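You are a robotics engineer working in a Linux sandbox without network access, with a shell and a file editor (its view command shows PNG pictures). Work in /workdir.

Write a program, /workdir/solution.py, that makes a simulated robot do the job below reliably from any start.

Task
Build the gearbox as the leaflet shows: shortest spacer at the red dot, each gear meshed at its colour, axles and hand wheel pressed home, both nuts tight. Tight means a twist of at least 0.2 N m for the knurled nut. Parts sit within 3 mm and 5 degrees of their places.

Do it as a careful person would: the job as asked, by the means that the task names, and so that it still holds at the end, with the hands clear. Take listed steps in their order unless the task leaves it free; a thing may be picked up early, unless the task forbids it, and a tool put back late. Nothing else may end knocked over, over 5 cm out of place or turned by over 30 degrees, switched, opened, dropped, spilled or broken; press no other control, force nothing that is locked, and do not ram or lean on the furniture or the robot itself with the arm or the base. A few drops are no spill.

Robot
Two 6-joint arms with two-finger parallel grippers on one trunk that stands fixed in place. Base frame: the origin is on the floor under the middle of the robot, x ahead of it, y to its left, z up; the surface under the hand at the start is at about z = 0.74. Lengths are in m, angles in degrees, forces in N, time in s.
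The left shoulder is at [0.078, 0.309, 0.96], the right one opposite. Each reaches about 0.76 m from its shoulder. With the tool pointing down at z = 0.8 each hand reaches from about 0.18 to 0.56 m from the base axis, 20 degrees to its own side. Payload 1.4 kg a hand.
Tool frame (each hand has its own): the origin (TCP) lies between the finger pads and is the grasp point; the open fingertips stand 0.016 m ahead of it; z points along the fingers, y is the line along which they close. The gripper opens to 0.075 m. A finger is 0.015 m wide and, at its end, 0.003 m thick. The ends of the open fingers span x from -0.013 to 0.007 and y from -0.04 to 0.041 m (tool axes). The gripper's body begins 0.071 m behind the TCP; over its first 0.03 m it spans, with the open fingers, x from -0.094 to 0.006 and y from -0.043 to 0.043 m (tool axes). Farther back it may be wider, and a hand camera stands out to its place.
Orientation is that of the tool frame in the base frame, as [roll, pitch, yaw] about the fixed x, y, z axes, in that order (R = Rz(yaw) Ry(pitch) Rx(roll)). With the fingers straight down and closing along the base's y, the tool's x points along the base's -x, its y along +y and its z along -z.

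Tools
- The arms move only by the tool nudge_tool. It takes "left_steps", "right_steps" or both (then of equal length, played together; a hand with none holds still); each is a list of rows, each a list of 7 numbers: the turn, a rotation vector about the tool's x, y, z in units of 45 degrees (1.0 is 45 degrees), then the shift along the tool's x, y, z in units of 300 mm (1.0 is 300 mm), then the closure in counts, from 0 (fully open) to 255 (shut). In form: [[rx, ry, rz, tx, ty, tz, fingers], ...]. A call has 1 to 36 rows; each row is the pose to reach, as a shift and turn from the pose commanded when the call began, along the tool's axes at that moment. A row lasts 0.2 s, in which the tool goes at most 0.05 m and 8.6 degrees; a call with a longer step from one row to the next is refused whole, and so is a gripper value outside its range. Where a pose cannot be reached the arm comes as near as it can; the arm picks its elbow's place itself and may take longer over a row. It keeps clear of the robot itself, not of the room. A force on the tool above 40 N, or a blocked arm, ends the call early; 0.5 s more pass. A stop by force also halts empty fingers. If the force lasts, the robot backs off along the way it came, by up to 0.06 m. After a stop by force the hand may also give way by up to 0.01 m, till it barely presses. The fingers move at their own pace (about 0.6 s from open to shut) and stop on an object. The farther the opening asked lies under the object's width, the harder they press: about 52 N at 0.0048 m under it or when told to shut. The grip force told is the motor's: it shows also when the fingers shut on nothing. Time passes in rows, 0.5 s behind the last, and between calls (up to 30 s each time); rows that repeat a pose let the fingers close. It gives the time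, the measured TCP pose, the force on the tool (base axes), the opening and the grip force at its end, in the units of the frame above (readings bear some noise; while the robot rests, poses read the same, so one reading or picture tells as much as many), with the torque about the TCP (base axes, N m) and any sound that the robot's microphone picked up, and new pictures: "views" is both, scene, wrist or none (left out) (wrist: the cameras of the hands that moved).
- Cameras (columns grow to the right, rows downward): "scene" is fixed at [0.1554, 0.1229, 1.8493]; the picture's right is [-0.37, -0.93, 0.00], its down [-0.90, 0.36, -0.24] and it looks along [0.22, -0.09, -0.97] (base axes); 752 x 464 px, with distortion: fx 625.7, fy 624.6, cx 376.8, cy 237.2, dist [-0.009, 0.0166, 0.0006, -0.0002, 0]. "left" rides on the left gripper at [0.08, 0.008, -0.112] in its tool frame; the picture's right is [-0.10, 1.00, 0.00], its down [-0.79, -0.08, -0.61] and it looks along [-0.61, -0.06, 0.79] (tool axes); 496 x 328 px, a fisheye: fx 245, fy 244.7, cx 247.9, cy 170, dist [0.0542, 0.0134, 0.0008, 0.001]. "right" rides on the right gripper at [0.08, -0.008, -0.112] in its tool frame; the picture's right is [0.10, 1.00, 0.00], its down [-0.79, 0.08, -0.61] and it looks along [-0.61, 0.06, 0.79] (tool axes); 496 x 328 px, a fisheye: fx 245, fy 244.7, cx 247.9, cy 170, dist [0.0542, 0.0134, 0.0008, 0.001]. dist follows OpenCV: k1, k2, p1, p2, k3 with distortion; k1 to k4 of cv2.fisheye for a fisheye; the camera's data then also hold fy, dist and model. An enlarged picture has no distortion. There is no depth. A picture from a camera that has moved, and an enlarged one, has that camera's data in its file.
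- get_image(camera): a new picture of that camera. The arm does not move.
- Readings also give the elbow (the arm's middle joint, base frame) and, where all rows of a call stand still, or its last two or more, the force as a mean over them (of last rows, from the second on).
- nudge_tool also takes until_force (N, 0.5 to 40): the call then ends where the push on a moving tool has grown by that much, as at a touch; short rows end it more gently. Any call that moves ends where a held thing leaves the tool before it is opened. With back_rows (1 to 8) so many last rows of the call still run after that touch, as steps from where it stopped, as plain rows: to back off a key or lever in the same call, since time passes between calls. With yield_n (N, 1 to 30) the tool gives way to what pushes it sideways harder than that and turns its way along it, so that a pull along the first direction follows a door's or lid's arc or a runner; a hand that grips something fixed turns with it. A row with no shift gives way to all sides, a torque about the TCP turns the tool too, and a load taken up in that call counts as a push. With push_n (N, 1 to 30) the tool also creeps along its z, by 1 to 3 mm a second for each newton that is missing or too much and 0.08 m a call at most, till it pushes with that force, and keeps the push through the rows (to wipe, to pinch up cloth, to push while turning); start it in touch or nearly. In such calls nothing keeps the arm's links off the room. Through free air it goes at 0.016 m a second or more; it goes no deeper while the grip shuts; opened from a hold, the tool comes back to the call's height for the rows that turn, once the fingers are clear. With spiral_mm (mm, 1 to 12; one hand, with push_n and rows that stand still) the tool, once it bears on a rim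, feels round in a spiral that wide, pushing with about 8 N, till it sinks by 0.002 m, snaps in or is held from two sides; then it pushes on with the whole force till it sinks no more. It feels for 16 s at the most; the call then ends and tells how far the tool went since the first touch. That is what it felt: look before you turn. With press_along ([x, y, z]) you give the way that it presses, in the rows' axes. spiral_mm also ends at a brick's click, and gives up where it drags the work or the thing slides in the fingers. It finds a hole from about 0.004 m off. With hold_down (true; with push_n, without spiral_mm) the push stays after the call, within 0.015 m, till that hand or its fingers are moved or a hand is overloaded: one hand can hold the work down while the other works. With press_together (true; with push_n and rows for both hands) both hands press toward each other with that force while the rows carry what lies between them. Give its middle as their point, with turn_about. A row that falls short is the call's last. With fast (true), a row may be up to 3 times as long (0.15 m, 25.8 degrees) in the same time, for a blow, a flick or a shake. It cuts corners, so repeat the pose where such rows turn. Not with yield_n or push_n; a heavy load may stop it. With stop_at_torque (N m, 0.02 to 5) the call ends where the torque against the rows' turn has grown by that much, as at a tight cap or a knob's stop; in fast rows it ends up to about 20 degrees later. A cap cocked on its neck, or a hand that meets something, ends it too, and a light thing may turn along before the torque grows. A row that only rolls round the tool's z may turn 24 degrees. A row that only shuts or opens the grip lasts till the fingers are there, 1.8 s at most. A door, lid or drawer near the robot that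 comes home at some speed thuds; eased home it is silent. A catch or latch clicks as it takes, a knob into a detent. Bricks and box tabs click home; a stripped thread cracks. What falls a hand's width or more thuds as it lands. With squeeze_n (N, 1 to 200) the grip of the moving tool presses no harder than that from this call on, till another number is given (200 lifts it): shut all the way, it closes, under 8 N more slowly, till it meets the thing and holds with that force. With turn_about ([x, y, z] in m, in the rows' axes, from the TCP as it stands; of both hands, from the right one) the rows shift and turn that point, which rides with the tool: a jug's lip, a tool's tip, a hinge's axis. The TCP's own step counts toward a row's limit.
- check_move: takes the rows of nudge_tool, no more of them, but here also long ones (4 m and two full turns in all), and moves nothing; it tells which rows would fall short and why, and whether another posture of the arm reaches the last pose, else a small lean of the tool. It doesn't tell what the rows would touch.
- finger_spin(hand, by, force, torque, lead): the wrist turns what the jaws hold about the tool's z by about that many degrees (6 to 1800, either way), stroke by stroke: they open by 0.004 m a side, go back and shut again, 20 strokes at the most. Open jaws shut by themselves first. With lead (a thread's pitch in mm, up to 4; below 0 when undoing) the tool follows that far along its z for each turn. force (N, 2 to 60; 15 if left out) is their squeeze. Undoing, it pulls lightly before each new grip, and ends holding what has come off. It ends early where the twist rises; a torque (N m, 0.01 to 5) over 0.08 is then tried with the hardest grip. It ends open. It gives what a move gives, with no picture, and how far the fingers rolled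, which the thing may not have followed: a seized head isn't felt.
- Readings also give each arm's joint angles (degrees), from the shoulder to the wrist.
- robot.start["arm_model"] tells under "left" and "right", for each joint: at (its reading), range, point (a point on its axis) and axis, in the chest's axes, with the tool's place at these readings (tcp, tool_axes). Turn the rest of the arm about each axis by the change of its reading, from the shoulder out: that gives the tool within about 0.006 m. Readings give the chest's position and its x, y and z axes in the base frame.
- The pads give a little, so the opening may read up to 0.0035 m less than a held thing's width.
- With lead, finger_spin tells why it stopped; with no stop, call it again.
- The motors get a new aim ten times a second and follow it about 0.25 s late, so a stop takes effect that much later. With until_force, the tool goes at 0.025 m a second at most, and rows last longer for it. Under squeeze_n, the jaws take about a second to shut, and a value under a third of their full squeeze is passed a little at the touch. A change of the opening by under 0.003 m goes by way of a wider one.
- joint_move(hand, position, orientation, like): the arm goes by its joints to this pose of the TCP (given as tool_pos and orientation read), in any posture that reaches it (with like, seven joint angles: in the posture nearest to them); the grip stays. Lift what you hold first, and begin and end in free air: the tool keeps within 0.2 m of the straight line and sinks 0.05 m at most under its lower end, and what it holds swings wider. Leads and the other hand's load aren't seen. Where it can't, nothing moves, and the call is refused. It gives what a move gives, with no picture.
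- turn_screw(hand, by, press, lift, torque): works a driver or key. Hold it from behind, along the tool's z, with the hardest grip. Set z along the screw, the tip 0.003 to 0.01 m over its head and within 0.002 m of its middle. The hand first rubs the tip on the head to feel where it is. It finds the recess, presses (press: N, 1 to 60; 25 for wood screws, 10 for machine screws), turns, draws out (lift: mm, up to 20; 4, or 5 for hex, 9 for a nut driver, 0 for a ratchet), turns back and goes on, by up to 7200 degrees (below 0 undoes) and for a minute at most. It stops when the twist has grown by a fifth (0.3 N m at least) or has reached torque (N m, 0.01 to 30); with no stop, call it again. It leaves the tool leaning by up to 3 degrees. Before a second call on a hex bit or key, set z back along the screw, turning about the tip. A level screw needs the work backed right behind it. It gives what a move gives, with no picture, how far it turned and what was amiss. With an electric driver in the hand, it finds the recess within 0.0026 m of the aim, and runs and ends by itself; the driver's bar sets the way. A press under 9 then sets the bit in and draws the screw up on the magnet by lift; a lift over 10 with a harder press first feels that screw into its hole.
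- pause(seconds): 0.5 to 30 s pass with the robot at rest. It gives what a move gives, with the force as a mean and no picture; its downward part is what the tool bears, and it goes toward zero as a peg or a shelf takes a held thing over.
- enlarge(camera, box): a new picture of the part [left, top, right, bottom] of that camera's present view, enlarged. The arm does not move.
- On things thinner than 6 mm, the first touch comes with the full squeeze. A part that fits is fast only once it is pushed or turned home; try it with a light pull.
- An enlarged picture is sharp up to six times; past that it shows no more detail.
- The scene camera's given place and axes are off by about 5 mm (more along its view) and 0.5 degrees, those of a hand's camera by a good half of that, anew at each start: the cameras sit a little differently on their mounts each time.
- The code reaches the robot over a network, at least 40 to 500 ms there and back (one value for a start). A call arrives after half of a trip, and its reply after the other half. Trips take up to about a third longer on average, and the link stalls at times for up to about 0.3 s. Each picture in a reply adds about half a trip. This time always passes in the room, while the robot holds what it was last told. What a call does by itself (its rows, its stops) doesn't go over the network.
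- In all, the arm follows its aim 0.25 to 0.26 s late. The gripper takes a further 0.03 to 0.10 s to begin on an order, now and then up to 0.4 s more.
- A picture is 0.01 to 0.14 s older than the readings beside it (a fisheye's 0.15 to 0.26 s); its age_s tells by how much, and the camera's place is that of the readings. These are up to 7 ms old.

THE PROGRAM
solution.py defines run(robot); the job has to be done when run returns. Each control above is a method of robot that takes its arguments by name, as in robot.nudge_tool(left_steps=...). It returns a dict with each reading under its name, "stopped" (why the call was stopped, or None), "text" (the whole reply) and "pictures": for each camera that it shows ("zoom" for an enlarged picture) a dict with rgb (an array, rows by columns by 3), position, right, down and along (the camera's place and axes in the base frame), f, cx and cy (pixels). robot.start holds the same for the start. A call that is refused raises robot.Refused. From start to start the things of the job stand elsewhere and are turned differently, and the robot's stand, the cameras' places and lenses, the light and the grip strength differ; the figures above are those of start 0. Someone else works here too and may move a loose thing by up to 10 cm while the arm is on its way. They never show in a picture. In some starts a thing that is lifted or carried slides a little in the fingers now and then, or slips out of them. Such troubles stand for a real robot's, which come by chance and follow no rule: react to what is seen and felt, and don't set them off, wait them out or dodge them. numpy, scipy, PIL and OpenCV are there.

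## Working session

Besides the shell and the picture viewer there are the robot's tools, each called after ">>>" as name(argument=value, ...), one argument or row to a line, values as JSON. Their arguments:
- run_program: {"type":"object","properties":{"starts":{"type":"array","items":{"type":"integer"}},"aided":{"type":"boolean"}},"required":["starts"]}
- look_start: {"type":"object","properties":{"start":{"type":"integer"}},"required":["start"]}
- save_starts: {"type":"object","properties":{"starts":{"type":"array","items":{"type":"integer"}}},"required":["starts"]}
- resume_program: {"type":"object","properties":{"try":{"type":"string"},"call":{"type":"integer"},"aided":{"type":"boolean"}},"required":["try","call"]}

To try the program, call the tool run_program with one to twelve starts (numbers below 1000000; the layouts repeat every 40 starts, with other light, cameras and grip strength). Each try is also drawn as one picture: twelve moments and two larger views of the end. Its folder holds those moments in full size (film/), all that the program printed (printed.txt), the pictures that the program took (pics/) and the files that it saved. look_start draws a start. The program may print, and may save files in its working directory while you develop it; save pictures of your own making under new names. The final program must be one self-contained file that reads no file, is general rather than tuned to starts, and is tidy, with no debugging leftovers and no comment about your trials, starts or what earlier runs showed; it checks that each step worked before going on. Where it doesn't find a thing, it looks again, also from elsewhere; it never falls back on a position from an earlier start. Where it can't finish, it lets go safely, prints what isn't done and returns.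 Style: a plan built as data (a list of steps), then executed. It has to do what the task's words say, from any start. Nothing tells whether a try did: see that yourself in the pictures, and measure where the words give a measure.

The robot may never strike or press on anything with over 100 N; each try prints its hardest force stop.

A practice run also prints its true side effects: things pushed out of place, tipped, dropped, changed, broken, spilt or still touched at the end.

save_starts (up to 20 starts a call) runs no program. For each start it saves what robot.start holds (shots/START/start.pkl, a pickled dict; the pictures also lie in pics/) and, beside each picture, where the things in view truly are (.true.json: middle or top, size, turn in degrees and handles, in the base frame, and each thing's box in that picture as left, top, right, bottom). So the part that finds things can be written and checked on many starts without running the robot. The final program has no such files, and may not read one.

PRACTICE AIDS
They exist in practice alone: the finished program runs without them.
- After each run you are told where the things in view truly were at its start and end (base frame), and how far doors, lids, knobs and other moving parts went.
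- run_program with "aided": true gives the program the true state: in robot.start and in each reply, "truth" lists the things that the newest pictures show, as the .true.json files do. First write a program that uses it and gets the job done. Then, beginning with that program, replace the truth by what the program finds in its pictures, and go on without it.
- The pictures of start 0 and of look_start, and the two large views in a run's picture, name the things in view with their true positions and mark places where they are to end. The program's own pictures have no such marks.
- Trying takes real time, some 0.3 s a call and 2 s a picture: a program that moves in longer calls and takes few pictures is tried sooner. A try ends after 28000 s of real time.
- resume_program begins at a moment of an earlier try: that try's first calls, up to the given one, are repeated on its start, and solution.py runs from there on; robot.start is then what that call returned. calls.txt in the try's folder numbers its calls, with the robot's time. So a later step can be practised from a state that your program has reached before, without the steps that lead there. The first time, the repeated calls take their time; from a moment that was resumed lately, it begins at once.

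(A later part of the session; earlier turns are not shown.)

```bash
cd /workdir && cat src/10_base.py src/20_arm.py
```

```text
"""Builds the gearbox with two arms, guided by the hand cameras.

The arms are first calibrated against the base plate, then the bench is surveyed, and the steps
of PLAN are carried out one by one, each checked in pictures before the next begins.
Lengths are in mm, angles in radians, and poses are 4 x 4 matrices in the robot's base frame.
"""
import functools
import itertools
import re
from collections import namedtuple

import cv2
import numpy as np
from scipy.optimize import linear_sum_assignment
from scipy.spatial import ConvexHull
from scipy.spatial.transform import Rotation

DEG = np.pi / 180
TABLE = 740.0                   # heights of the bench top and of a tray's floor
TRAY = 744.0
PLATE = 22.0                    # thickness of the base plate
AXLE_X = (-60.45, -20.15, 20.15, 60.45)     # along the plate, from the red dot to the orange one
STUD_X = (-108.0, 108.0)
STUD_TOP = 82.0                 # heights over the plate
AXLE_TOP = 72.0
HUB_TOP = 82.0
THREAD = 6.4                    # how far a nut has to be screwed down, at one mm a turn
UP = np.array([0.0, 0.0, 1.0])


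class Trouble(Exception):
    """A step did not work out as it should."""


# ---------------------------------------------------------------- geometry

def rot(vector):
    return cv2.Rodrigues(np.asarray(vector, float))[0]


def rotvec(matrix):
    return Rotation.from_matrix(matrix[:3, :3]).as_rotvec()


def pose(place=(0, 0, 0), turn=None):
    result = np.eye(4)
    result[:3, 3] = place
    if turn is not None:
        result[:3, :3] = turn
    return result


def upright(x, y, z, yaw=0.0):
    return pose((x, y, z), rot(yaw * UP))


def twist(six):
    """The pose made of a shift (first three numbers) and a rotation vector (last three)."""
    return pose(six[:3], rot(six[3:]))


def untwist(matrix):
    return np.r_[matrix[:3, 3], rotvec(matrix)]


def inv(matrix):
    return pose(-matrix[:3, :3].T @ matrix[:3, 3], matrix[:3, :3].T)


def carry(matrix, points):
    return np.asarray(points, float) @ matrix[:3, :3].T + matrix[:3, 3]


def carry_spread(matrix, covariance):
    """The covariance of a small shift and turn, told in the frame that this pose is given in."""
    turn, lever = np.kron(np.eye(2), matrix[:3, :3]), np.eye(6)
    lever[:3, 3:] = np.cross(np.eye(3), matrix[:3, 3])
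    return lever @ turn @ covariance @ (lever @ turn).T


def raised(matrix, height):
    return pose(height * UP) @ matrix


def turned(matrix, vector, about):
    """The pose turned by a rotation vector about a point, both given in the base frame."""
    return pose(about, rot(vector)) @ pose(-np.asarray(about)) @ matrix


def yaw_of(matrix):
    """The turn about its own z that is left of a pose when it is set upright."""
    return np.arctan2(matrix[1, 0] - matrix[0, 1], matrix[0, 0] + matrix[1, 1])


def spun(matrix, yaw):
    return matrix @ upright(0, 0, 0, yaw - yaw_of(matrix))


def tilt_of(matrix):
    return np.arccos(np.clip(matrix[2, 2], -1, 1))


def wrap(angle, period=2 * np.pi):
    return (angle + period / 2) % period - period / 2


def norm(vectors):
    return np.linalg.norm(vectors, axis=-1)


def unit(vectors):
    return vectors / (norm(vectors)[..., None] + 1e-12)


def radial(angles):
    angles = np.asarray(angles, float)
    return np.stack([np.cos(angles), np.sin(angles), np.zeros_like(angles)], -1)


def span(reach, step):
    count = int(round(reach / step))
    return step * np.arange(-count, count + 1)


def grid(*axes):
    return np.stack(np.meshgrid(*axes, indexing="ij"), -1).reshape(-1, len(axes)).astype(float)


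def square(reach, step):
    return grid(span(reach, step), span(reach, step), (0,))


class Solid:
    """A convex body, for telling what hides or touches what."""

    def __init__(self, corners):
        self.corners = np.asarray(corners, float)
        planes = np.unique(ConvexHull(self.corners).equations.round(6), axis=0)
        self.normals, self.offsets = planes[:, :3], planes[:, 3]

    def skin(self, step):
        """Points all over its surface."""
        points = []
        for face in self.corners[ConvexHull(self.corners).simplices]:
            shares = np.linspace(0, 1, 2 + int(2 * norm(np.ptp(face, axis=0)) / step))
            shares = grid(shares, shares)
            points.append(face[0] + shares[shares.sum(1) < 1.001] @ (face[1:] - face[0]))
        points = np.vstack(points)
        _, some = np.unique(np.round(points / step), axis=0, return_index=True)
        return np.vstack([self.corners, points[some]])

    def holds(self, points):
        return (points @ self.normals.T + self.offsets < 0).all(1)

    def blocks(self, eye, points, beyond=-0.8):
        """Whether the line of sight to each point, lengthened by `beyond`, meets the body."""
        rays = points - eye
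        length = norm(rays)
        rate = (rays / length[:, None]) @ self.normals.T
        cross = -(self.normals @ eye + self.offsets) / np.where(rate == 0, 1e-12, rate)
        enter = np.where(rate < 0, cross, 0).max(1)
        leave = np.where(rate < 0, np.inf, cross).min(1)
        return enter < np.minimum(leave, length + beyond)


def block(xs, ys, zs):
    return Solid(grid(xs, ys, zs))


def walls(x, y, thickness, zs):
    return [block(xs, ys, zs) for side in (-1, 1)
            for xs, ys in (((side * x, side * (x - thickness)), (-y, y)),
                           ((-x, x), (side * y, side * (y - thickness))))]


def drum(radius, low, high, x=0.0):
    ring = radius * radial(np.arange(16) * np.pi / 8)
    return Solid(np.vstack([ring + (x, 0, low), ring + (x, 0, high)]))


# ---------------------------------------------------------------- the arms

# The arm with its upper arm upright and its forearm level, from the foot of the first joint.
JOINT_POINTS = np.array([[0, 0, 0], [20, 0, 40.9], [20, 0, 304.9], [265, 0, 364.9],
                         [265, 0, 290.9], [265, 0, 290.9]])
JOINT_AXES = np.array([[0, 0, 1], [0, 1, 0], [0, 1, 0], [0, 1, 0], [1, 0, 0], [0, 0, 1]], float)
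JOINT_RANGE = DEG * np.array([[-120, 120], [-60, 118], [-48, 85], [-178, -2], [-88, 88],
                              [-118, 118]])
TOOL_DOWN = np.diag([-1.0, 1.0, -1.0])
TOOL_AT_ZERO = pose((221, 0, 124.6), TOOL_DOWN)
LINK_MASS = np.array([0.1, 1.2, 0.9, 0.45, 0.35, 0.7])
LINK_MIDDLE = np.array([[20, 0, 41], [20, 0, 173], [142, 0, 335], [285, 0, 328], [265, 0, 256],
                        [265, 0, 225]])
FULL_OPEN = 75.0
FINGERTIP = 14.5                # how far the fingers stand ahead of the tool's origin

# What an arm's readings leave out, each with its usual value and its spread: joint offsets, sag
# for each N m, the camera's shift and turn on its mount, and the shift and turn of the whole arm.
ERROR_MEAN = np.r_[np.zeros(6), DEG * np.array([0.045, 0.06, 0.45, 1.1]), np.zeros(9),
                   DEG * np.array([0, -0.8, 0])]
ERROR_SPREAD = np.r_[DEG * np.array([0.7, 1, 1, 4, 4, 4]), DEG * np.array([0.02, 0.06, 0.2, 0.5]),
                     [3, 3, 3], [0.3 * DEG] * 3, [12, 12, 8], DEG * np.array([0.2, 0.5, 0.1])]
JOINT_ERROR, SAG_ERROR = slice(0, 6), slice(6, 10)
MOUNT_ERROR, ARM_ERROR = slice(10, 16), slice(16, 22)
RESTING = np.diag([1.3] * 3 + [0.4 * DEG] * 3) ** 2     # how a tool comes to rest off its command


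def link_poses(angles, foot):
    """How each link is moved from where it lies with all joints at zero."""
    links, link = [], pose(foot)
    for angle, point, axis in zip(angles, JOINT_POINTS, JOINT_AXES):
        turn = rot(angle * axis)
        link = link @ pose(point - turn @ point, turn)
        links.append(link)
    return np.array(links)


def forward(angles, foot):
    return link_poses(angles, foot)[-1] @ TOOL_AT_ZERO


def inverse(tool, foot):
    """The joint angles for a tool pose; out of reach, the elbow comes out straight."""
    wrist = carry(tool, (-44, 0, -166.3)) - foot
    swing = np.arctan2(wrist[1], wrist[0])
    local = rot(-swing * UP) @ tool[:3, :3] @ TOOL_DOWN
    pitch = np.arctan2(local[0, 2], local[2, 2])
    out = np.hypot(wrist[0], wrist[1]) + 74 * np.sin(pitch) - 20
    high = wrist[2] + 74 * np.cos(pitch) - 40.9
    upper, fore = 264.0, np.hypot(245, 60)
    bend = np.arccos(np.clip((out ** 2 + high ** 2 - upper ** 2 - fore ** 2) / (2 * upper * fore),
                             -1, 1))
    shoulder = np.arctan2(out, high) - np.arctan2(fore * np.sin(bend), upper + fore * np.cos(bend))
    elbow = bend - np.arctan2(245, 60)
    return np.array([swing, shoulder, elbow, pitch - shoulder - elbow,
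                     -np.arcsin(np.clip(local[1, 2], -1, 1)), np.arctan2(local[1, 0], local[1, 1])])


def joint_room(angles):
    return np.minimum(angles - JOINT_RANGE[:, 0], JOINT_RANGE[:, 1] - angles).min()


def gravity_torques(links):
    """What each joint bears of the arm's own weight, in N m."""
    turns, places = links[:, :3, :3], links[:, :3, 3]
    middles, points, axes = (np.einsum("nij,nj->ni", turns, v)
                             for v in (LINK_MIDDLE, JOINT_POINTS, JOINT_AXES))
    lever = np.cumsum((LINK_MASS[:, None] * (middles + places))[::-1], 0)[::-1] \
        - np.cumsum(LINK_MASS[::-1])[::-1, None] * (points + places)
    return 9.81e-3 * (lever[:, 0] * axes[:, 1] - lever[:, 1] * axes[:, 0])


def true_tool(read, foot, error):
    """Where the tool really is when it is read at this pose."""
    angles = inverse(read, foot)
    links = link_poses(angles, foot)
    bent = angles + error[JOINT_ERROR] + np.r_[0, error[SAG_ERROR], 0] * gravity_torques(links)
    last_link = pose(foot) @ twist(error[ARM_ERROR]) @ link_poses(bent, np.zeros(3))[-1]
    return last_link @ inv(links[-1]) @ read


def tool_turn(yaw, lean=0.0):
    """Fingers down, the camera facing toward `yaw`, the fingertips leant that way by `lean`."""
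    return rot(yaw * UP) @ TOOL_DOWN @ rot((0, -lean, 0))


def finger(side, *levels):
    """A piece of a finger, from (z, back edge, inner face, outer face) at each level."""
    return Solid([(x, side * y, z) for z, back, inner, outer in levels
                  for x in (back, 5.7) for y in (inner, outer)])


FINGER_LEVELS = ((FINGERTIP, -5.3, 0, 2.8), (-14.5, -31.3, 0.3, 8), (-44, -60, 2, 21),
                 (-50, -94, 0, 25), (-68, -94, 0, 28))
FINGERS = {side: [finger(side, *FINGER_LEVELS[i:i + 2]) for i in range(4)] for side in (-1, 1)}
HAND_BODY = [block((-94, 7), (-52, 52), (-62, -86)), drum(31, -200, -86, x=-44),
             block((-90, -44), (-20, 20), (-115, -86))]
CAMERA_STALK = block((-15, 94), (-21, 21), (-126, -98))
WRIST_MOTOR = block((235, 365), (-35, 35), (258, 400))
HAND_CORNERS = np.vstack([solid.corners for solid in HAND_BODY + [CAMERA_STALK]])
DECK_FRONT, DECK_TOP = 166.0, 866.0     # the robot's body, on which the arms stand
SHOULDER_RADIUS = 90.0                  # how far a hand has to keep from its arm's first axis


def hand_solids(tool, width):
    solids = [(tool, solid) for solid in HAND_BODY]
    for side, pieces in FINGERS.items():
        at = tool @ pose((0, side * width / 2, 0))
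        solids += [(at, piece) for piece in pieces]
    return solids


class Hand:
    """One arm with its gripper and camera. Its poses are true ones unless named `read`."""

    def __init__(self, robot, name):
        self.robot, self.name = robot, name
        model, start = robot.start["arm_model"][name], robot.start
        self.side = np.sign(model["point"][0][1])
        chest = 1000 * np.round(start["chest position"], 3)
        self.foot = chest + 1000 * np.array(model["point"][0])
        self.lens = start["pictures"][name]
        self.error = ERROR_MEAN.copy()
        self.white = np.ones(3)         # the colour in which its camera shows white
        self.heard = ""
        self.note(start)
        self.read = pose(chest + 1000 * np.array(model["tcp"]),
                         rot(rotvec(np.array(model["tool_axes"]).T)))
        self.read_mount = inv(self.read) @ camera_pose(self.lens)
        self.aim = self.read            # the pose last commanded, as it would be read
        self.doubt = np.zeros((6, 6))   # its covariance: after a stop it is only roughly known
        self.opening = FULL_OPEN        # the opening last commanded
        self.holds = None               # the part in the fingers, and its pose in the tool's frame
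        self.grip = None
        self.baulked = []               # poses that have proved to be of no use

    def call(self, control, **arguments):
        try:
            return getattr(self.robot, control)(**arguments)
        except self.robot.Refused as refusal:
            raise Trouble(f"the robot refused a call ({refusal})") from refusal

    def note(self, reply):
        self.reply = reply
        self.heard += " ".join(line for line in reply["text"].splitlines() if "heard" in line)
        self.read = pose(1000 * np.array(reply[self.name + "_tool_pos"]), Rotation.from_euler(
            "xyz", reply[self.name + "_orientation"], degrees=True).as_matrix())
        self.width = 1000 * reply[self.name + "_grip_width"]
        self.force = np.array(reply.get(self.name + "_mean force", reply[self.name + "_ft_force"]))
        return reply

    @property
    def tool(self):
        return true_tool(self.read, self.foot, self.error)

    @property
    def mount(self):
        return self.read_mount @ twist(self.error[MOUNT_ERROR])

    def reading_for(self, tool):
        read = tool
        for _ in range(4):
            read = read @ inv(true_tool(read, self.foot, self.error)) @ tool
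        return read

    def angles_for(self, tool):
        """Close to the joint angles that would be read with the tool at this pose."""
        mounted = inv(pose(self.foot) @ twist(self.error[ARM_ERROR])) @ tool
        sag = np.r_[0, self.error[SAG_ERROR], 0] * (0, 10, 5, 0.3, 0, 0)
        return inverse(mounted, np.zeros(3)) - self.error[JOINT_ERROR] - sag

    def room(self, tool):
        """How far the nearest joint stays from its end; none if the hand would meet the body."""
        angles = self.angles_for(tool)
        corners = carry(forward(angles, self.foot), HAND_CORNERS)
        clear = ((corners[:, 0] > DECK_FRONT) | (corners[:, 2] > DECK_TOP)) \
            & (norm(corners[:, :2] - self.foot[:2]) > SHOULDER_RADIUS)
        return joint_room(angles) if clear.all() else 0.0

    def dislike(self, tool):
        """How like this pose is to those that have proved to be of no use, up to 1 for each."""
        near = [inv(other) @ tool for other in self.baulked if norm((other - tool)[:3, 3]) < 30]
        return sum(ramp(norm(rotvec(way)), 30 * DEG, 0) for way in near)

    def reaches(self, tools, opening):
        """Asks the robot whether it stays well clear of itself with the tool at these poses."""
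        out = radial(self.bearing(tools[0][:3, 3]))
        free = pose(self.foot + 330 * out + 40 * UP, tool_turn(self.bearing(tools[0][:3, 3])))
        aims = [free] + [self.reading_for(pose(-5 * radial(self.bearing(tool[:3, 3]))) @ tool)
                         for tool in tools]
        verdict = self.call("check_move", **self.rows(aims, opening))["text"]
        short = re.findall(r"\d+", verdict.partition("fall short")[2].partition("(")[0])
        failed = [tool for row, tool in enumerate(tools, 2) if str(row) in short]
        self.baulked += failed
        return not failed

    def bearing(self, point):
        return np.arctan2(point[1] - self.foot[1], point[0] - self.foot[0])

    def rows(self, aims, opening):
        """Commanded poses, in the form in which the robot takes them."""
        closure = 255 * (1 - opening / FULL_OPEN)
        steps = [untwist(inv(self.aim) @ aim) for aim in aims]
        rows = [np.r_[s[3:] / (45 * DEG), s[:3] / 300, closure].tolist() for s in steps]
        return {self.name + "_steps": rows}

    def send(self, aims, opening=None, **options):
        """Plays commanded poses, one to a row. Gives why the arm was stopped, or None."""
        if opening is not None:
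            self.opening = float(np.clip(opening, 0, FULL_OPEN))
        for first in range(0, len(aims), 36):
            chunk = aims[first:first + 36]
            reply = self.note(self.call("nudge_tool", **self.rows(chunk, self.opening), **options))
            self.aim, self.doubt = chunk[-1], carry_spread(inv(chunk[-1]) @ self.aim, self.doubt)
            if reply["stopped"] or "out of reach" in reply["text"]:
                self.aim, self.doubt = self.read, 9 * RESTING
            if reply["stopped"] and self.holds and "left the tool" in reply["stopped"]:
                raise Trouble(f"the {self.holds.name} slipped out of the fingers")
            if reply["stopped"]:
                return reply["stopped"]
        return None

    def move(self, *tools, step=25.0, opening=None, **options):
        """Goes in straight lines through these poses, by `step` mm to a row at the most."""
        aims, last = [], self.aim
        for tool in tools:
            way = untwist(inv(last) @ self.reading_for(tool))
            count = 1 + int(max(norm(way[:3]) / step, norm(way[3:]) / min(7 * DEG, step * DEG)))
            aims += [last @ twist(way * (i + 1) / count) for i in range(count)]
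            last = aims[-1]
        return self.send(aims + aims[-1:] * (step > 5), opening, **options)

    def take_aim(self):
        """In free air, corrects what is known of the commanded pose by where the tool rests."""
        miss = untwist(inv(self.aim) @ self.read)
        if norm(miss[:3]) > 7:
            self.doubt = self.doubt + 9 * RESTING
        gain = self.doubt @ np.linalg.inv(self.doubt + RESTING)
        self.aim, self.doubt = self.aim @ twist(gain @ miss), self.doubt - gain @ self.doubt

    def fingers(self, opening, **options):
        self.send([self.aim], opening, **options)

    def look(self, points=None, margin=4.0):
        """A picture: the whole view, or enlarged round these points of the base frame."""
        if points is None:
            data = self.call("get_image", camera=self.name)["pictures"][self.name]
        else:
            pixels = lens_pixels(self.lens, carry(inv(self.tool @ self.mount), points))
            size = np.array(self.lens["rgb"].shape[1::-1])
            half = np.minimum(np.maximum(np.ptp(pixels, axis=0) / 2 + margin, 42), size / 2)
            middle = np.clip((pixels.min(0) + pixels.max(0)) / 2, half, size - half)
            box = [int(round(v)) for v in np.r_[middle - half, middle + half]]
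            data = self.call("enlarge", camera=self.name, box=box)["pictures"]["zoom"]
        self.read = camera_pose(data) @ inv(self.read_mount)
        if self.holds:
            self.holds.pose = self.tool @ self.grip
        return Picture(data, self)
```

View /workdir/runs/038_start39/film.png

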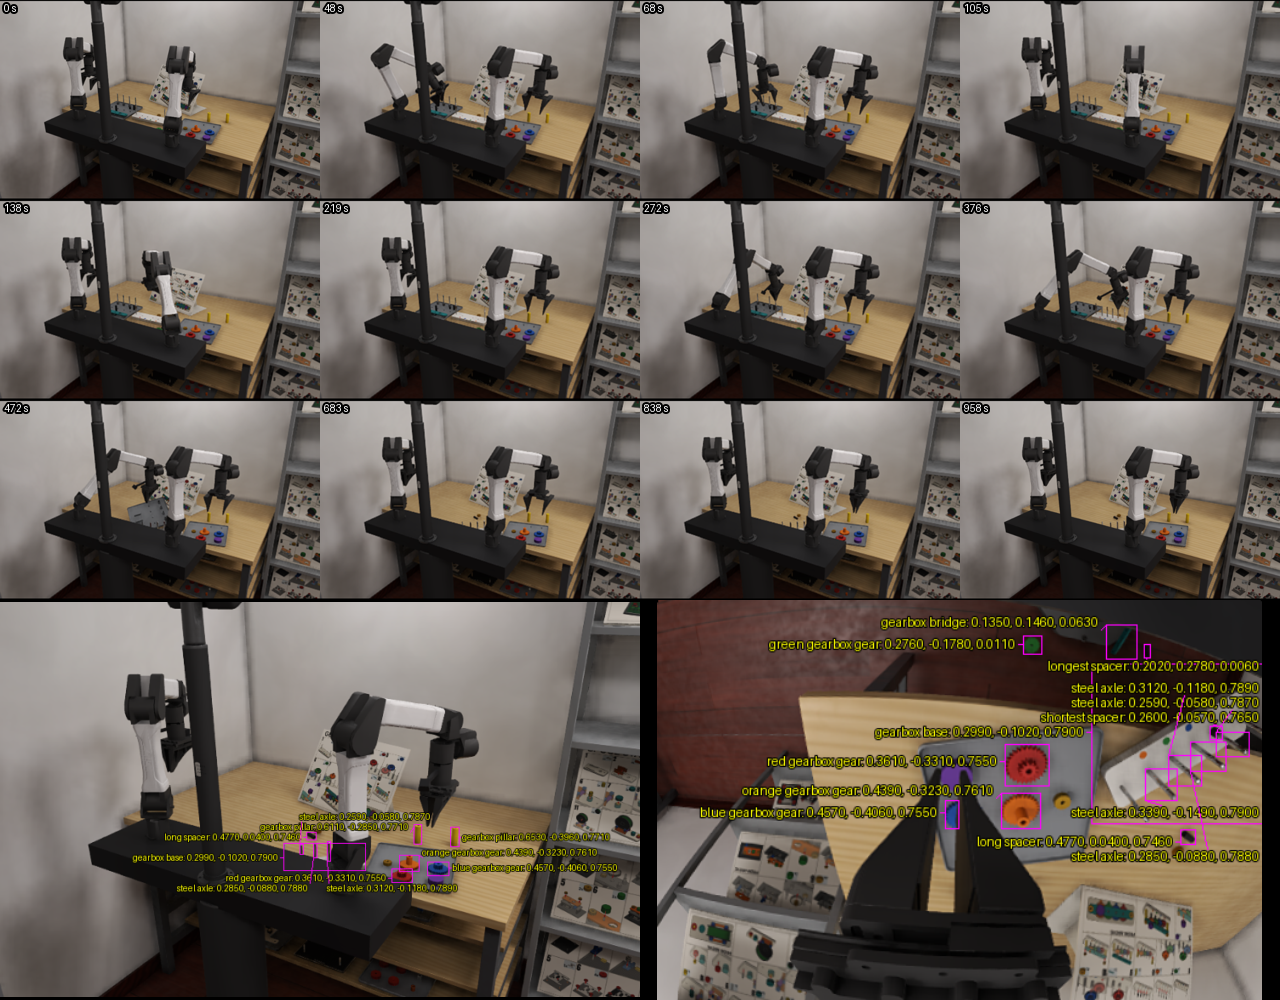

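```bash
cd /workdir && cat src/70_room.py src/75_hands.py
```

```text
# ---------------------------------------------------------------- keeping clear

FINGER_SKIN = np.vstack([solid.skin(step) for solid, step in zip(FINGERS[1], (2.5, 4, 5, 6))])
BODY_SKIN = np.vstack([solid.skin(6) for solid in HAND_BODY + [CAMERA_STALK]])
MOTOR_SKIN = WRIST_MOTOR.skin(20)
LIMB_RADIUS = 42.0
MARGINS = (1, 2, 4, 7, 12)


def hand_skin(tool, *widths):
    """Points all over the hand, with its fingers opened to each of these widths."""
    fingers = [(FINGER_SKIN + (0, width / 2, 0)) * (1, side, 1)
               for width in widths for side in (-1, 1)]
    return carry(tool, np.vstack(fingers + [BODY_SKIN]))


def arm_skin(hand, tool):
    """Points on the wrist's motor and on the undersides of the upper arm and the forearm."""
    foot = pose(hand.foot) @ twist(hand.error[ARM_ERROR])
    links = foot @ link_poses(hand.angles_for(tool), np.zeros(3))
    points = [carry(links[3], MOTOR_SKIN)]
    for i in (1, 2):
        line = carry(links[i], np.linspace(JOINT_POINTS[i], JOINT_POINTS[i + 1], 24))
        points += [line + LIMB_RADIUS * (np.sin(a) * links[i][:3, 1] - np.cos(a) * UP)
                   for a in span(1.2, 0.3)]
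    return np.vstack(points)


class Relief:
    """How high things stand on each square millimetre of the bench, widened by each margin."""

    CORNER, SIZE = np.array([140, -700]), np.array([760, 1450])

    def __init__(self, solids, least=TABLE):
        heights = np.zeros(self.SIZE, np.float32)
        for corners in sorted((carry(at, solid.corners) for at, solid in solids),
                              key=lambda corners: corners[:, 2].max()):
            cv2.fillConvexPoly(heights, cv2.convexHull(self.cells(corners)[:, ::-1]),
                               corners[:, 2].max())
        self.heights = np.zeros((*self.SIZE, len(MARGINS)), np.float32)
        for i, margin in enumerate(MARGINS):
            disc = cv2.getStructuringElement(cv2.MORPH_ELLIPSE, (2 * margin + 1,) * 2)
            self.heights[..., i] = cv2.dilate(np.maximum(heights, least), disc)

    def cells(self, points):
        return np.clip(np.round(points[:, :2] - self.CORNER), 0, self.SIZE - 1).astype(np.int32)

    def margin(self, points, low=None):
        """The widest margin by which the points stay clear, or 0. Points near the height `low`
        need it only to the sides."""
        share = 1 if low is None else ramp(points[:, 2:], low + 8, low + 40)
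        heights = self.heights[tuple(self.cells(points).T)]
        clear = points[:, 2:] - share * np.array(MARGINS) > heights
        return max(clear.all(0) * MARGINS)


def clearance(hand, relief, width):
    """A function that gives the margin of the arm and its load for a pose of the tool."""
    load = np.zeros((0, 3)) if hand.holds is None else carry(
        hand.grip, np.vstack([solid.skin(4) for solid in hand.holds.shape.solids]))
    return lambda tool: relief.margin(
        np.vstack([hand_skin(tool, width), arm_skin(hand, tool), carry(tool, load)]))


def drawn_in(hand, tool, reach):
    """The pose, brought within `reach` of the arm's first axis."""
    out = (tool[:3, 3] - hand.foot) * (1, 1, 0)
    return pose(min(0, reach - norm(out)) * unit(out)) @ tool


def paths(hand, goal):
    """Ways from over the tool to over the goal: ever higher, then with the arm drawn in."""
    start = hand.tool
    heights = np.arange(min(start[2, 3], goal[2, 3]), 1060, 8)
    for reach, height in itertools.product((None, 480, 400, 320), heights):
        ends = [in_reach(hand, raised(end, max(0, height - end[2, 3]))) for end in (start, goal)]
        stops = [ends[0], *(drawn_in(hand, end, reach) for end in ends if reach), ends[1]]
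        yield stops[:1] + [tool for leg in zip(stops, stops[1:]) for tool in joint_path(hand, *leg)]


def travel(hand, goal, bench, **options):
    """Lifts the hand over all that is loose, swings it over to the goal, and lowers it there."""
    margin = clearance(hand, Relief(bench.solids(hand.holds), TABLE + PLATE + STUD_TOP),
                       max(hand.width, options.get("opening", 0)))
    for least in MARGINS[::-2]:
        for path in paths(hand, goal):
            if all(margin(tool) >= least for tool in path):
                if hand.move(*path, goal, **options):
                    raise Trouble("the arm met something on its way")
                return hand.take_aim()
    raise Trouble("there is no free way for the arm")


def in_reach(hand, tool):
    """The pose, with the tool leant outward by as much as the arm needs to reach it."""
    for lean in np.arange(0, 30, 2) * DEG:
        leant = turned(tool, lean * np.cross(radial(hand.bearing(tool[:3, 3])), UP), tool[:3, 3])
        if hand.room(leant) > 1.5 * DEG:
            return leant
    return tool


# ---------------------------------------------------------------- choosing a grip

PAD = np.array([-1.0, 0.0, 9.0])        # the point of the tool that a held part's axis runs through
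GAP = 4.5                               # between a part and each open finger
LEANS = np.arange(0, 66, 5) * DEG
FALLEN_LEANS = np.arange(-55, 66, 5) * DEG
LYING_LEANS = np.arange(-55, 115, 5) * DEG
FALLEN_HIGHS = (0, 2.5, 5)
ALL_YAWS = np.arange(0, 360, 10) * DEG
DETOUR = 3.0                            # the cost of setting a part down on its way
MARGIN_COST = dict(zip((0,) + MARGINS, (np.inf, 6, 2.5, 0.8, 0.25, 0)))


def holding_pose(kind, at, yaw, lean):
    """Where the tool holds a part; the yaw and the lean count as if the part stood upright."""
    turn = tool_turn(0, lean)
    below = -((FINGERS[1][0].corners - PAD) @ turn[2]).min()
    return spun(at, yaw) @ kind.frame @ pose((kind.tips + below) * UP - turn @ PAD, turn)


def pose_cost(hand, kind, tool, rise, relief, gap=GAP):
    """The higher, the nearer the hand comes to other things and its joints to their ends."""
    room = min(hand.room(tool), hand.room(raised(tool, rise)))
    if room < 3 * DEG:
        return np.inf
    skin = np.vstack([hand_skin(tool, kind.width, kind.width + 2 * gap), arm_skin(hand, tool)])
    return MARGIN_COST[relief.margin(skin, skin[:, 2].min())] + ramp(room, 15 * DEG, 0) \
        + 0.1 * hand.angles_for(tool)[5] ** 2 + 5 * hand.dislike(tool)


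def grip_yaws(part, at):
    """The ways the tool may face to hold the part at this pose."""
    if part.shape is BRIDGE:
        return yaw_of(at) + np.array([0, np.pi])
    if PINION_TEETH in getattr(part.shape, "teeth", ()):
        return yaw_of(at) + np.arange(15, 360, 30) * DEG
    return ALL_YAWS


def best_hold(hand, part, at, yaws, lean, rise, relief, gap=GAP):
    """The cost and the yaw of the best way to hold the part at this pose and lift it by `rise`."""
    kind = part.kind
    return min((pose_cost(hand, kind, holding_pose(kind, at, yaw, lean), rise, relief, gap), yaw)
               for yaw in yaws)


# How a part is carried: the tool's lean and its yaws at both ends, how far over its end place the
# part is let go, and how much higher than usual it is held.
Route = namedtuple("Route", "cost hand part lean pick_yaw place_yaw drop high")
NO_ROUTE = Route(np.inf, *[None] * 7)


def cheapest(routes):
    return min(routes, key=lambda route: route.cost, default=NO_ROUTE)


def pick_routes(hands, part, at, relief, highs=(0,), leans=LEANS):
    """The ways to take up the part at this pose."""
    liked = 20 * DEG * (part.shape is AXLE) - tilt_of(at) / 2
    yaws = grip_yaws(part, at)
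    choices = yaws[:, None] if part.shape is BRIDGE else [yaws]
    for hand, lean, high, some in itertools.product(hands, leans, highs, choices):
        cost, yaw = best_hold(hand, part, raised(at, high), some, lean, 30, relief)
        cost += abs(lean - liked) / (25 * DEG) + min(high / 6, 1)
        if cost < np.inf:
            yield Route(cost, hand, part, lean, yaw, None, 0, high)


def place_route(route, at, rise, relief, drops=(0,)):
    """The route, completed by the best way to lower its part to this pose from `rise` over it."""
    part, yaws, routes = route.part, ALL_YAWS, []
    held = raised(at, route.high * np.cos(tilt_of(at) - tilt_of(part.rest)))
    if part.shape is BRIDGE:
        yaws = [yaw_of(at) + np.pi * round((route.pick_yaw - yaw_of(part.rest)) / np.pi)]
    for drop in drops:
        cost, yaw = best_hold(route.hand, part, raised(held, drop), yaws, route.lean, rise - drop,
                              relief, 2.5)
        routes.append(route._replace(cost=route.cost + cost + drop / 12, place_yaw=yaw, drop=drop))
    return cheapest(routes)


def mount_route(route, step, bench, relief):
    """Where the fingers find no room, a plain tube may be let slide down the rest of its rod.
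    A long part is not mounted from a grip in which the camera sees it end on."""
    if route.part.shape.is_long and -48 * DEG < route.lean < -18 * DEG:
        return NO_ROUTE
    is_tube = step.action == "slide" and isinstance(route.part.shape, Round)
    seat, rise = bench.base @ upright(step.x, 0, step.level), step.entry + 10 - step.level
    return place_route(route, seat, rise, relief, (0, 8, 16, 24, 32) if is_tube else (0,))


def lying(part, spot, yaw):
    """A part on its side. One that was upside down leans toward its foot, to topple onto it."""
    turn = rot((112 if part.is_overturned else 90) * DEG * radial(yaw))
    at = spot @ pose(turn=turn) @ pose(-part.shape.middle)
    return raised(at, spot[2, 3] - carry(at, part.shape.corners)[:, 2].min())


# A plan leads a part to its seat, or to a pose on the bench from which it can be taken up better.
Plan = namedtuple("Plan", "cost route spot")
NO_PLAN = Plan(np.inf, NO_ROUTE, None)


def plan_upright(hands, part, step, bench):
    """The best way to the part's seat, straight or by way of a free spot where it is stood."""
    relief = Relief(bench.solids(part))
    ways = {}
    if part.fallen:
        ways = dict(leans=FALLEN_LEANS, highs=(0, 4, 8) if part.shape is BRIDGE else FALLEN_HIGHS)
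    picks = list(pick_routes(hands, part, part.pose, relief, **ways))

    def onward(routes):
        return cheapest(mount_route(route, step, bench, relief) for route in routes)
    direct = onward(picks)
    plans = [Plan(direct.cost, direct, None)]
    if direct.cost > DETOUR + 2 and part.shape not in (AXLE, BRIDGE):
        if not part.fallen:
            at_top = part.shape.height - part.kind.tips - 5
            picks += pick_routes(hands, part, part.pose, relief, [at_top])
        picks.sort(key=lambda route: route.cost)
        for spot in bench.free_spots(part)[:12]:
            first = cheapest(place_route(route, spot, 30, relief) for route in picks[:6])
            if first.cost < np.inf and len(plans) < 4:
                second = onward(pick_routes(hands, part, spot, relief))
                plans.append(Plan(first.cost + DETOUR + second.cost, first, spot))
    return cheapest(plans)


def end_for_end(shape):
    return pose(2 * shape.middle, TOOL_DOWN)


def plan_lying(hands, part, step, bench):
    """The best way to lay a part on its side so that the next grip can stand it up."""
    relief, plans = Relief(bench.solids(part)), [NO_PLAN]
    picks = list(pick_routes(hands, part, part.pose, relief, FALLEN_HIGHS, LYING_LEANS))
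    picks = [min(picks, key=lambda route: route.cost + way * route.lean)
             for way in (-12, 0, 12) if picks]
    for spot, yaw in itertools.product(bench.free_spots(part)[:48:4], ALL_YAWS[::3]):
        at = lying(part, spot, yaw)
        first = cheapest(place_route(route, at, 30, relief, (0, 6)) for route in picks)
        if first.cost < np.inf:
            laid = Part(part.name, at @ end_for_end(part.shape) if part.is_overturned else at)
            seconds = pick_routes(hands, laid, laid.pose, relief, [5],
                                  np.array([-50, 55] if part.shape is AXLE else [-45]) * DEG)
            if part.shape is AXLE:
                seconds = (mount_route(route, step, bench, relief) for route in seconds)
            plans.append(Plan(first.cost + 2 * DETOUR + cheapest(seconds).cost, first, at))
    return cheapest(plans)


def ways_to_take(part):
    """Planners, each with a kind of grip; the usual one first."""
    shape, usual = part.shape, (OVERTURNED if part.is_overturned else KINDS)[part.name]
    if not part.is_overturned:
        yield plan_upright, usual
    if shape is BRIDGE:
        for along in (15, -15, 30, -30):
            yield plan_upright, usual._replace(frame=pose((along, 0, 0)))
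    elif part.is_overturned or tilt_of(part.pose) > 30 * DEG:
        yield plan_lying, usual
        endwise = Kind(shape, 1, shape.height, 0, pose(shape.middle, rot((np.pi / 2, 0, 0))))
        for tips in (38, 50, 72) if shape is AXLE else (-5, -1):
            yield plan_lying, (usual if shape is AXLE else endwise)._replace(tips=tips)


def best_plan(hands, part, step, bench):
    """The cheapest plan. The part is left with that plan's kind of grip, and a lying tube with
    that end for its top which the plan turns up."""
    ends, options = [(part.pose, part.rest)], []
    if tilt_of(part.pose) > 50 * DEG and part.name not in OVERTURNED:
        ends.append((part.pose @ end_for_end(part.shape), part.rest @ end_for_end(part.shape)))
    for rank, (planner, part.kind) in enumerate(list(ways_to_take(part))):
        for part.pose, part.rest in ends:
            plan = planner(hands, part, step, bench)
            options.append((plan.cost + rank / 2, plan, part.kind, part.pose, part.rest))
        cost, plan, part.kind, part.pose, part.rest = min(options, key=lambda option: option[0])
        if cost < (4 if part.shape is BRIDGE else 4 * DETOUR):
            break
    return plan


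# ---------------------------------------------------------------- measuring from near by

LEVEL = np.eye(3)[:2]
BASE_SPREAD = np.array([5, 5, 1, 0.3 * DEG, 0.3 * DEG, 3 * DEG])
# Where a hand may go for a look: aside, ahead and up.
VIEW_SHIFTS = grid(span(130, 10), (25, 0, -25, -50, -80, -110, -140, -170, -200), (0, 20, 40))


def both_ways(shape, at):
    """The pose, and for the bridge, whose outline is alike at both ends, also its reverse."""
    return [at, at @ upright(0, 0, 0, np.pi)] if shape is BRIDGE else [at]


def refine(pictures, shape, at, start, spread, solids, rounds=((1.2, 0.8), (0.5, 0.35, 0.35))):
    """Fits ever more finely; a gear's teeth are found anew for each round."""
    for reaches in rounds:
        if isinstance(shape, Gear):
            start = shape.phased(pictures[0], start, solids)
            at = at @ upright(0, 0, 0, yaw_of(inv(at) @ start))
        found = fit(pictures, shape, at, spread, reaches, solids, start, trust=0.2)
        start = found.pose
    return found


def locate(picture, shape, at, ways, spread, solids):
    """Fits a shape that may lie off this pose by as much as each of the vectors, either way."""
    step = max(0.5, norm(ways).max() / 25)
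    shifts = grid(*[span(reach, step) for reach in norm(ways)]) @ unit(np.array(ways))
    slack = 3 if isinstance(shape, Gear) else step + 0.1
    scores = shift_scores([picture], shape, at, shifts, slack, solids) \
        - 0.005 * norm(shifts / spread[:3]) ** 2
    fits = []
    for good_enough in [0.88] * 2 + [0.6] * 6:
        shift = shifts[scores.argmax()]
        scores[norm(shifts - shift) < 2] = -1
        fits.append(refine([picture], shape, at, pose(shift) @ at, spread, solids))
        if best_fit(fits).support > good_enough:
            break
    return best_fit(fits)


def base_slack(eye, edges, outward, place):
    """How far the base plate could lie off at a place, unnoticed in these points of its edges."""
    across = unit(np.cross(edges - eye, np.cross(outward, UP))) / norm(edges - eye)[:, None]
    rates = 500 * np.hstack([across, np.cross(edges - place, across)])
    return np.sqrt(np.trace(np.linalg.inv(rates.T @ rates + np.diag(BASE_SPREAD ** -2))[:2, :2]))


def viewpoint(hand, tool, points, bench):
    """A pose near this one from which the points and enough of the base plate's edges show."""
    solids, load = bench.solids(hand.holds, *BASE.solids), hand.holds and hand.holds.shape.solids
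    margin = clearance(hand, Relief(bench.solids(hand.holds)), hand.width)
    edges = carry(bench.base, BASE.fixed_edges.points)
    outward = BASE.fixed_edges.outward @ bench.base[:3, :3].T
    ways, sights = np.array([tool[:3, 1], np.cross(tool[:3, 1], UP), UP]), np.r_[edges, points]
    least, best = np.inf, tool
    for shift in sorted(VIEW_SHIFTS, key=norm):
        place = pose(shift @ ways) @ tool
        cost = norm(shift / (200, 200, 150)) ** 2 + 2 * hand.dislike(place)
        if cost > least or hand.room(place) < 2 * DEG:
            continue
        camera = place @ hand.mount
        pixels = lens_pixels(hand.lens, carry(inv(camera), sights))
        own = [(place @ hand.grip, solid) for solid in load or ()] + hand_solids(place, hand.width)
        seen = ((pixels > (60, 25)) & (pixels < (436, 300))).all(1) \
            & ~hidden(camera[:3, 3], sights, solids + own)
        edge_seen, point_seen = np.split(seen, [len(edges)])
        slack = base_slack(camera[:3, 3], edges[edge_seen], outward[edge_seen], points.mean(0))
        cost += max(slack - 0.4, 0) + 2 * (1 - point_seen.mean())
        if cost < least and margin(place) >= min(margin(tool), 7):
            least, best = cost, place
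    return best


def see_base(hand, bench):
    """Finds the base plate within some millimetres of where it was seen last."""
    picture, solids = hand.look(carry(bench.base, BASE_FACE)), bench.solids(*BASE.solids)
    level = upright(*bench.base[:2, 3], TABLE + PLATE, yaw_of(bench.base))

    def fit_from(start):
        return best_fit(fit([picture], shape, level, BASE_SPREAD, (4, 2.5, 1.5, 0.8, 0.5), solids,
                            start) for shape in BASE_LOOKS)
    found, shifts = fit_from(level), square(15, 1.5)
    if found.support < 0.8:
        starts = [best_shift([picture], BASE, level @ upright(0, 0, 0, yaw), shifts, 2, solids)[0]
                  for yaw in span(4.5, 1.5) * DEG]
        found = best_fit([found] + [each for each in map(fit_from, starts) if each.support > 0.85])
    if found.support < 0.5:
        hand.baulked.append(hand.tool)
        raise Trouble("the base plate is not to be seen where it was")
    bench.move_base(found.pose)


def follow_base(hand, bench):
    """Corrects the base plate's place by what little shows of it, after a short move of the arm."""
    picture, solids = hand.look(carry(bench.base, BASE_FACE)), bench.solids(*BASE.solids)
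    found = best_fit(fit([picture], shape, bench.base, (1.2, 1.2, 0.5) + (0.1 * DEG,) * 3,
                         (2.5, 1.5, 0.8, 0.5), solids) for shape in BASE_LOOKS)
    if found.support > 0.7:
        bench.move_base(found.pose)


def see_loose(hand, part, bench, reach):
    """Finds a loose part within `reach` of where it was seen last."""
    picture = hand.look(carry(part.pose, part.shape.corners), 6 + 1.5 * reach)
    at, tilt = raised(part.pose, part.rest[2, 3] - part.pose[2, 3]), 0.02 if part.fallen else 0.004
    spread = np.r_[norm(at[:3, :3].T * (reach, reach, 1)), tilt, tilt, 0.1 * (part.shape is BRIDGE)]
    found = best_fit(locate(picture, part.shape, start, np.diag([reach, reach, 2]), spread,
                            bench.solids(part)) for start in both_ways(part.shape, at))
    if found.support < 0.4:
        raise Trouble(f"the {part.name} is not where it was")
    part.pose = found.pose


def see_grip(hand, bench):
    """Finds how the part sits in the fingers."""
    part = hand.holds
    picture = hand.look(carry(hand.tool @ hand.grip, part.shape.corners), 16)
    spread = (2, 2, 3, 0.02, 0.02, 0.02 * (part.shape is BRIDGE))
    across, fits = picture.tool[:3, 1], []
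    ways = [12 * UP, 2 * across, 4 * np.sin(tilt_of(part.rest)) * np.cross(across, UP)]
    for tilt in sorted(span(12, 1.5) * DEG, key=abs):
        at = turned(part.pose, tilt * across, carry(picture.tool, PAD))
        found = locate(picture, part.shape, at, ways, spread, bench.solids(part))
        fits.append(found._replace(support=found.support - 0.7 * abs(tilt)))
        if best_fit(fits).support > 0.95 - 0.7 * abs(tilt):
            break
    found = best_fit(fits)
    if found.support < 0.4:
        raise Trouble(f"the {part.name} has slid in the fingers")
    hand.grip, part.pose = inv(picture.tool) @ found.pose, found.pose


def see_rod_top(hand, rod, part, bench):
    """How far the rod in which a mounted part ends stands off its place, as far as that shows."""
    top = rod.height * UP
    at = part.pose @ pose(part.shape.height * UP - top)
    picture = hand.look(carry(at, top + square(rod.radius, rod.radius)))
    found = locate(picture, rod, at, 3 * LEVEL, (1.5, 1.5, 0.4, 0.01, 0.01, 0), bench.solids(part))
    return (carry(found.pose, top) - carry(at, top)) * (1, 1, 0) * (found.support > 0.55)


def see_seated(hand, step, bench):
    """Finds how high over its seat a mounted part stands, and how it is turned."""
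    part, fits = bench.mounted(step), []
    top = part.shape.corners[::3] * (0.6, 0.6, 0) + (part.shape.height + 1) * UP
    for turn in np.array([0, 30, -60]) * DEG:
        near = raised(turned(hand.tool, turn * UP, hand.tool[:3, 3]), 25 * (turn > 0))
        near = in_reach(hand, near)
        if turn and hand.room(near) <= 0:
            continue
        hand.move(viewpoint(hand, near, carry(part.pose, top), bench))
        see_base(hand, bench)
        picture = hand.look(carry(part.pose, part.shape.corners), 20)
        fits.append(locate(picture, part.shape, part.pose, [14 * UP, 2 * picture.tool[:3, 1]],
                           (1, 1, 9, 0.015, 0.015, 0), bench.solids(part)))
        if fits[-1].support > 0.55:
            break
    found, mean = best_fit(fits), np.mean([each.support for each in fits])
    if found.support < 0.55 and mean < 0.4:
        if mean < 0.33:
            part.seat, part.fallen = None, True
        raise Trouble(f"the {part.name} is not to be seen at its seat")
    seat = inv(bench.base) @ found.pose
    bench.seat(part, upright(step.x, 0, seat[2, 3], yaw_of(seat)))
    return seat[2, 3] - step.level
```

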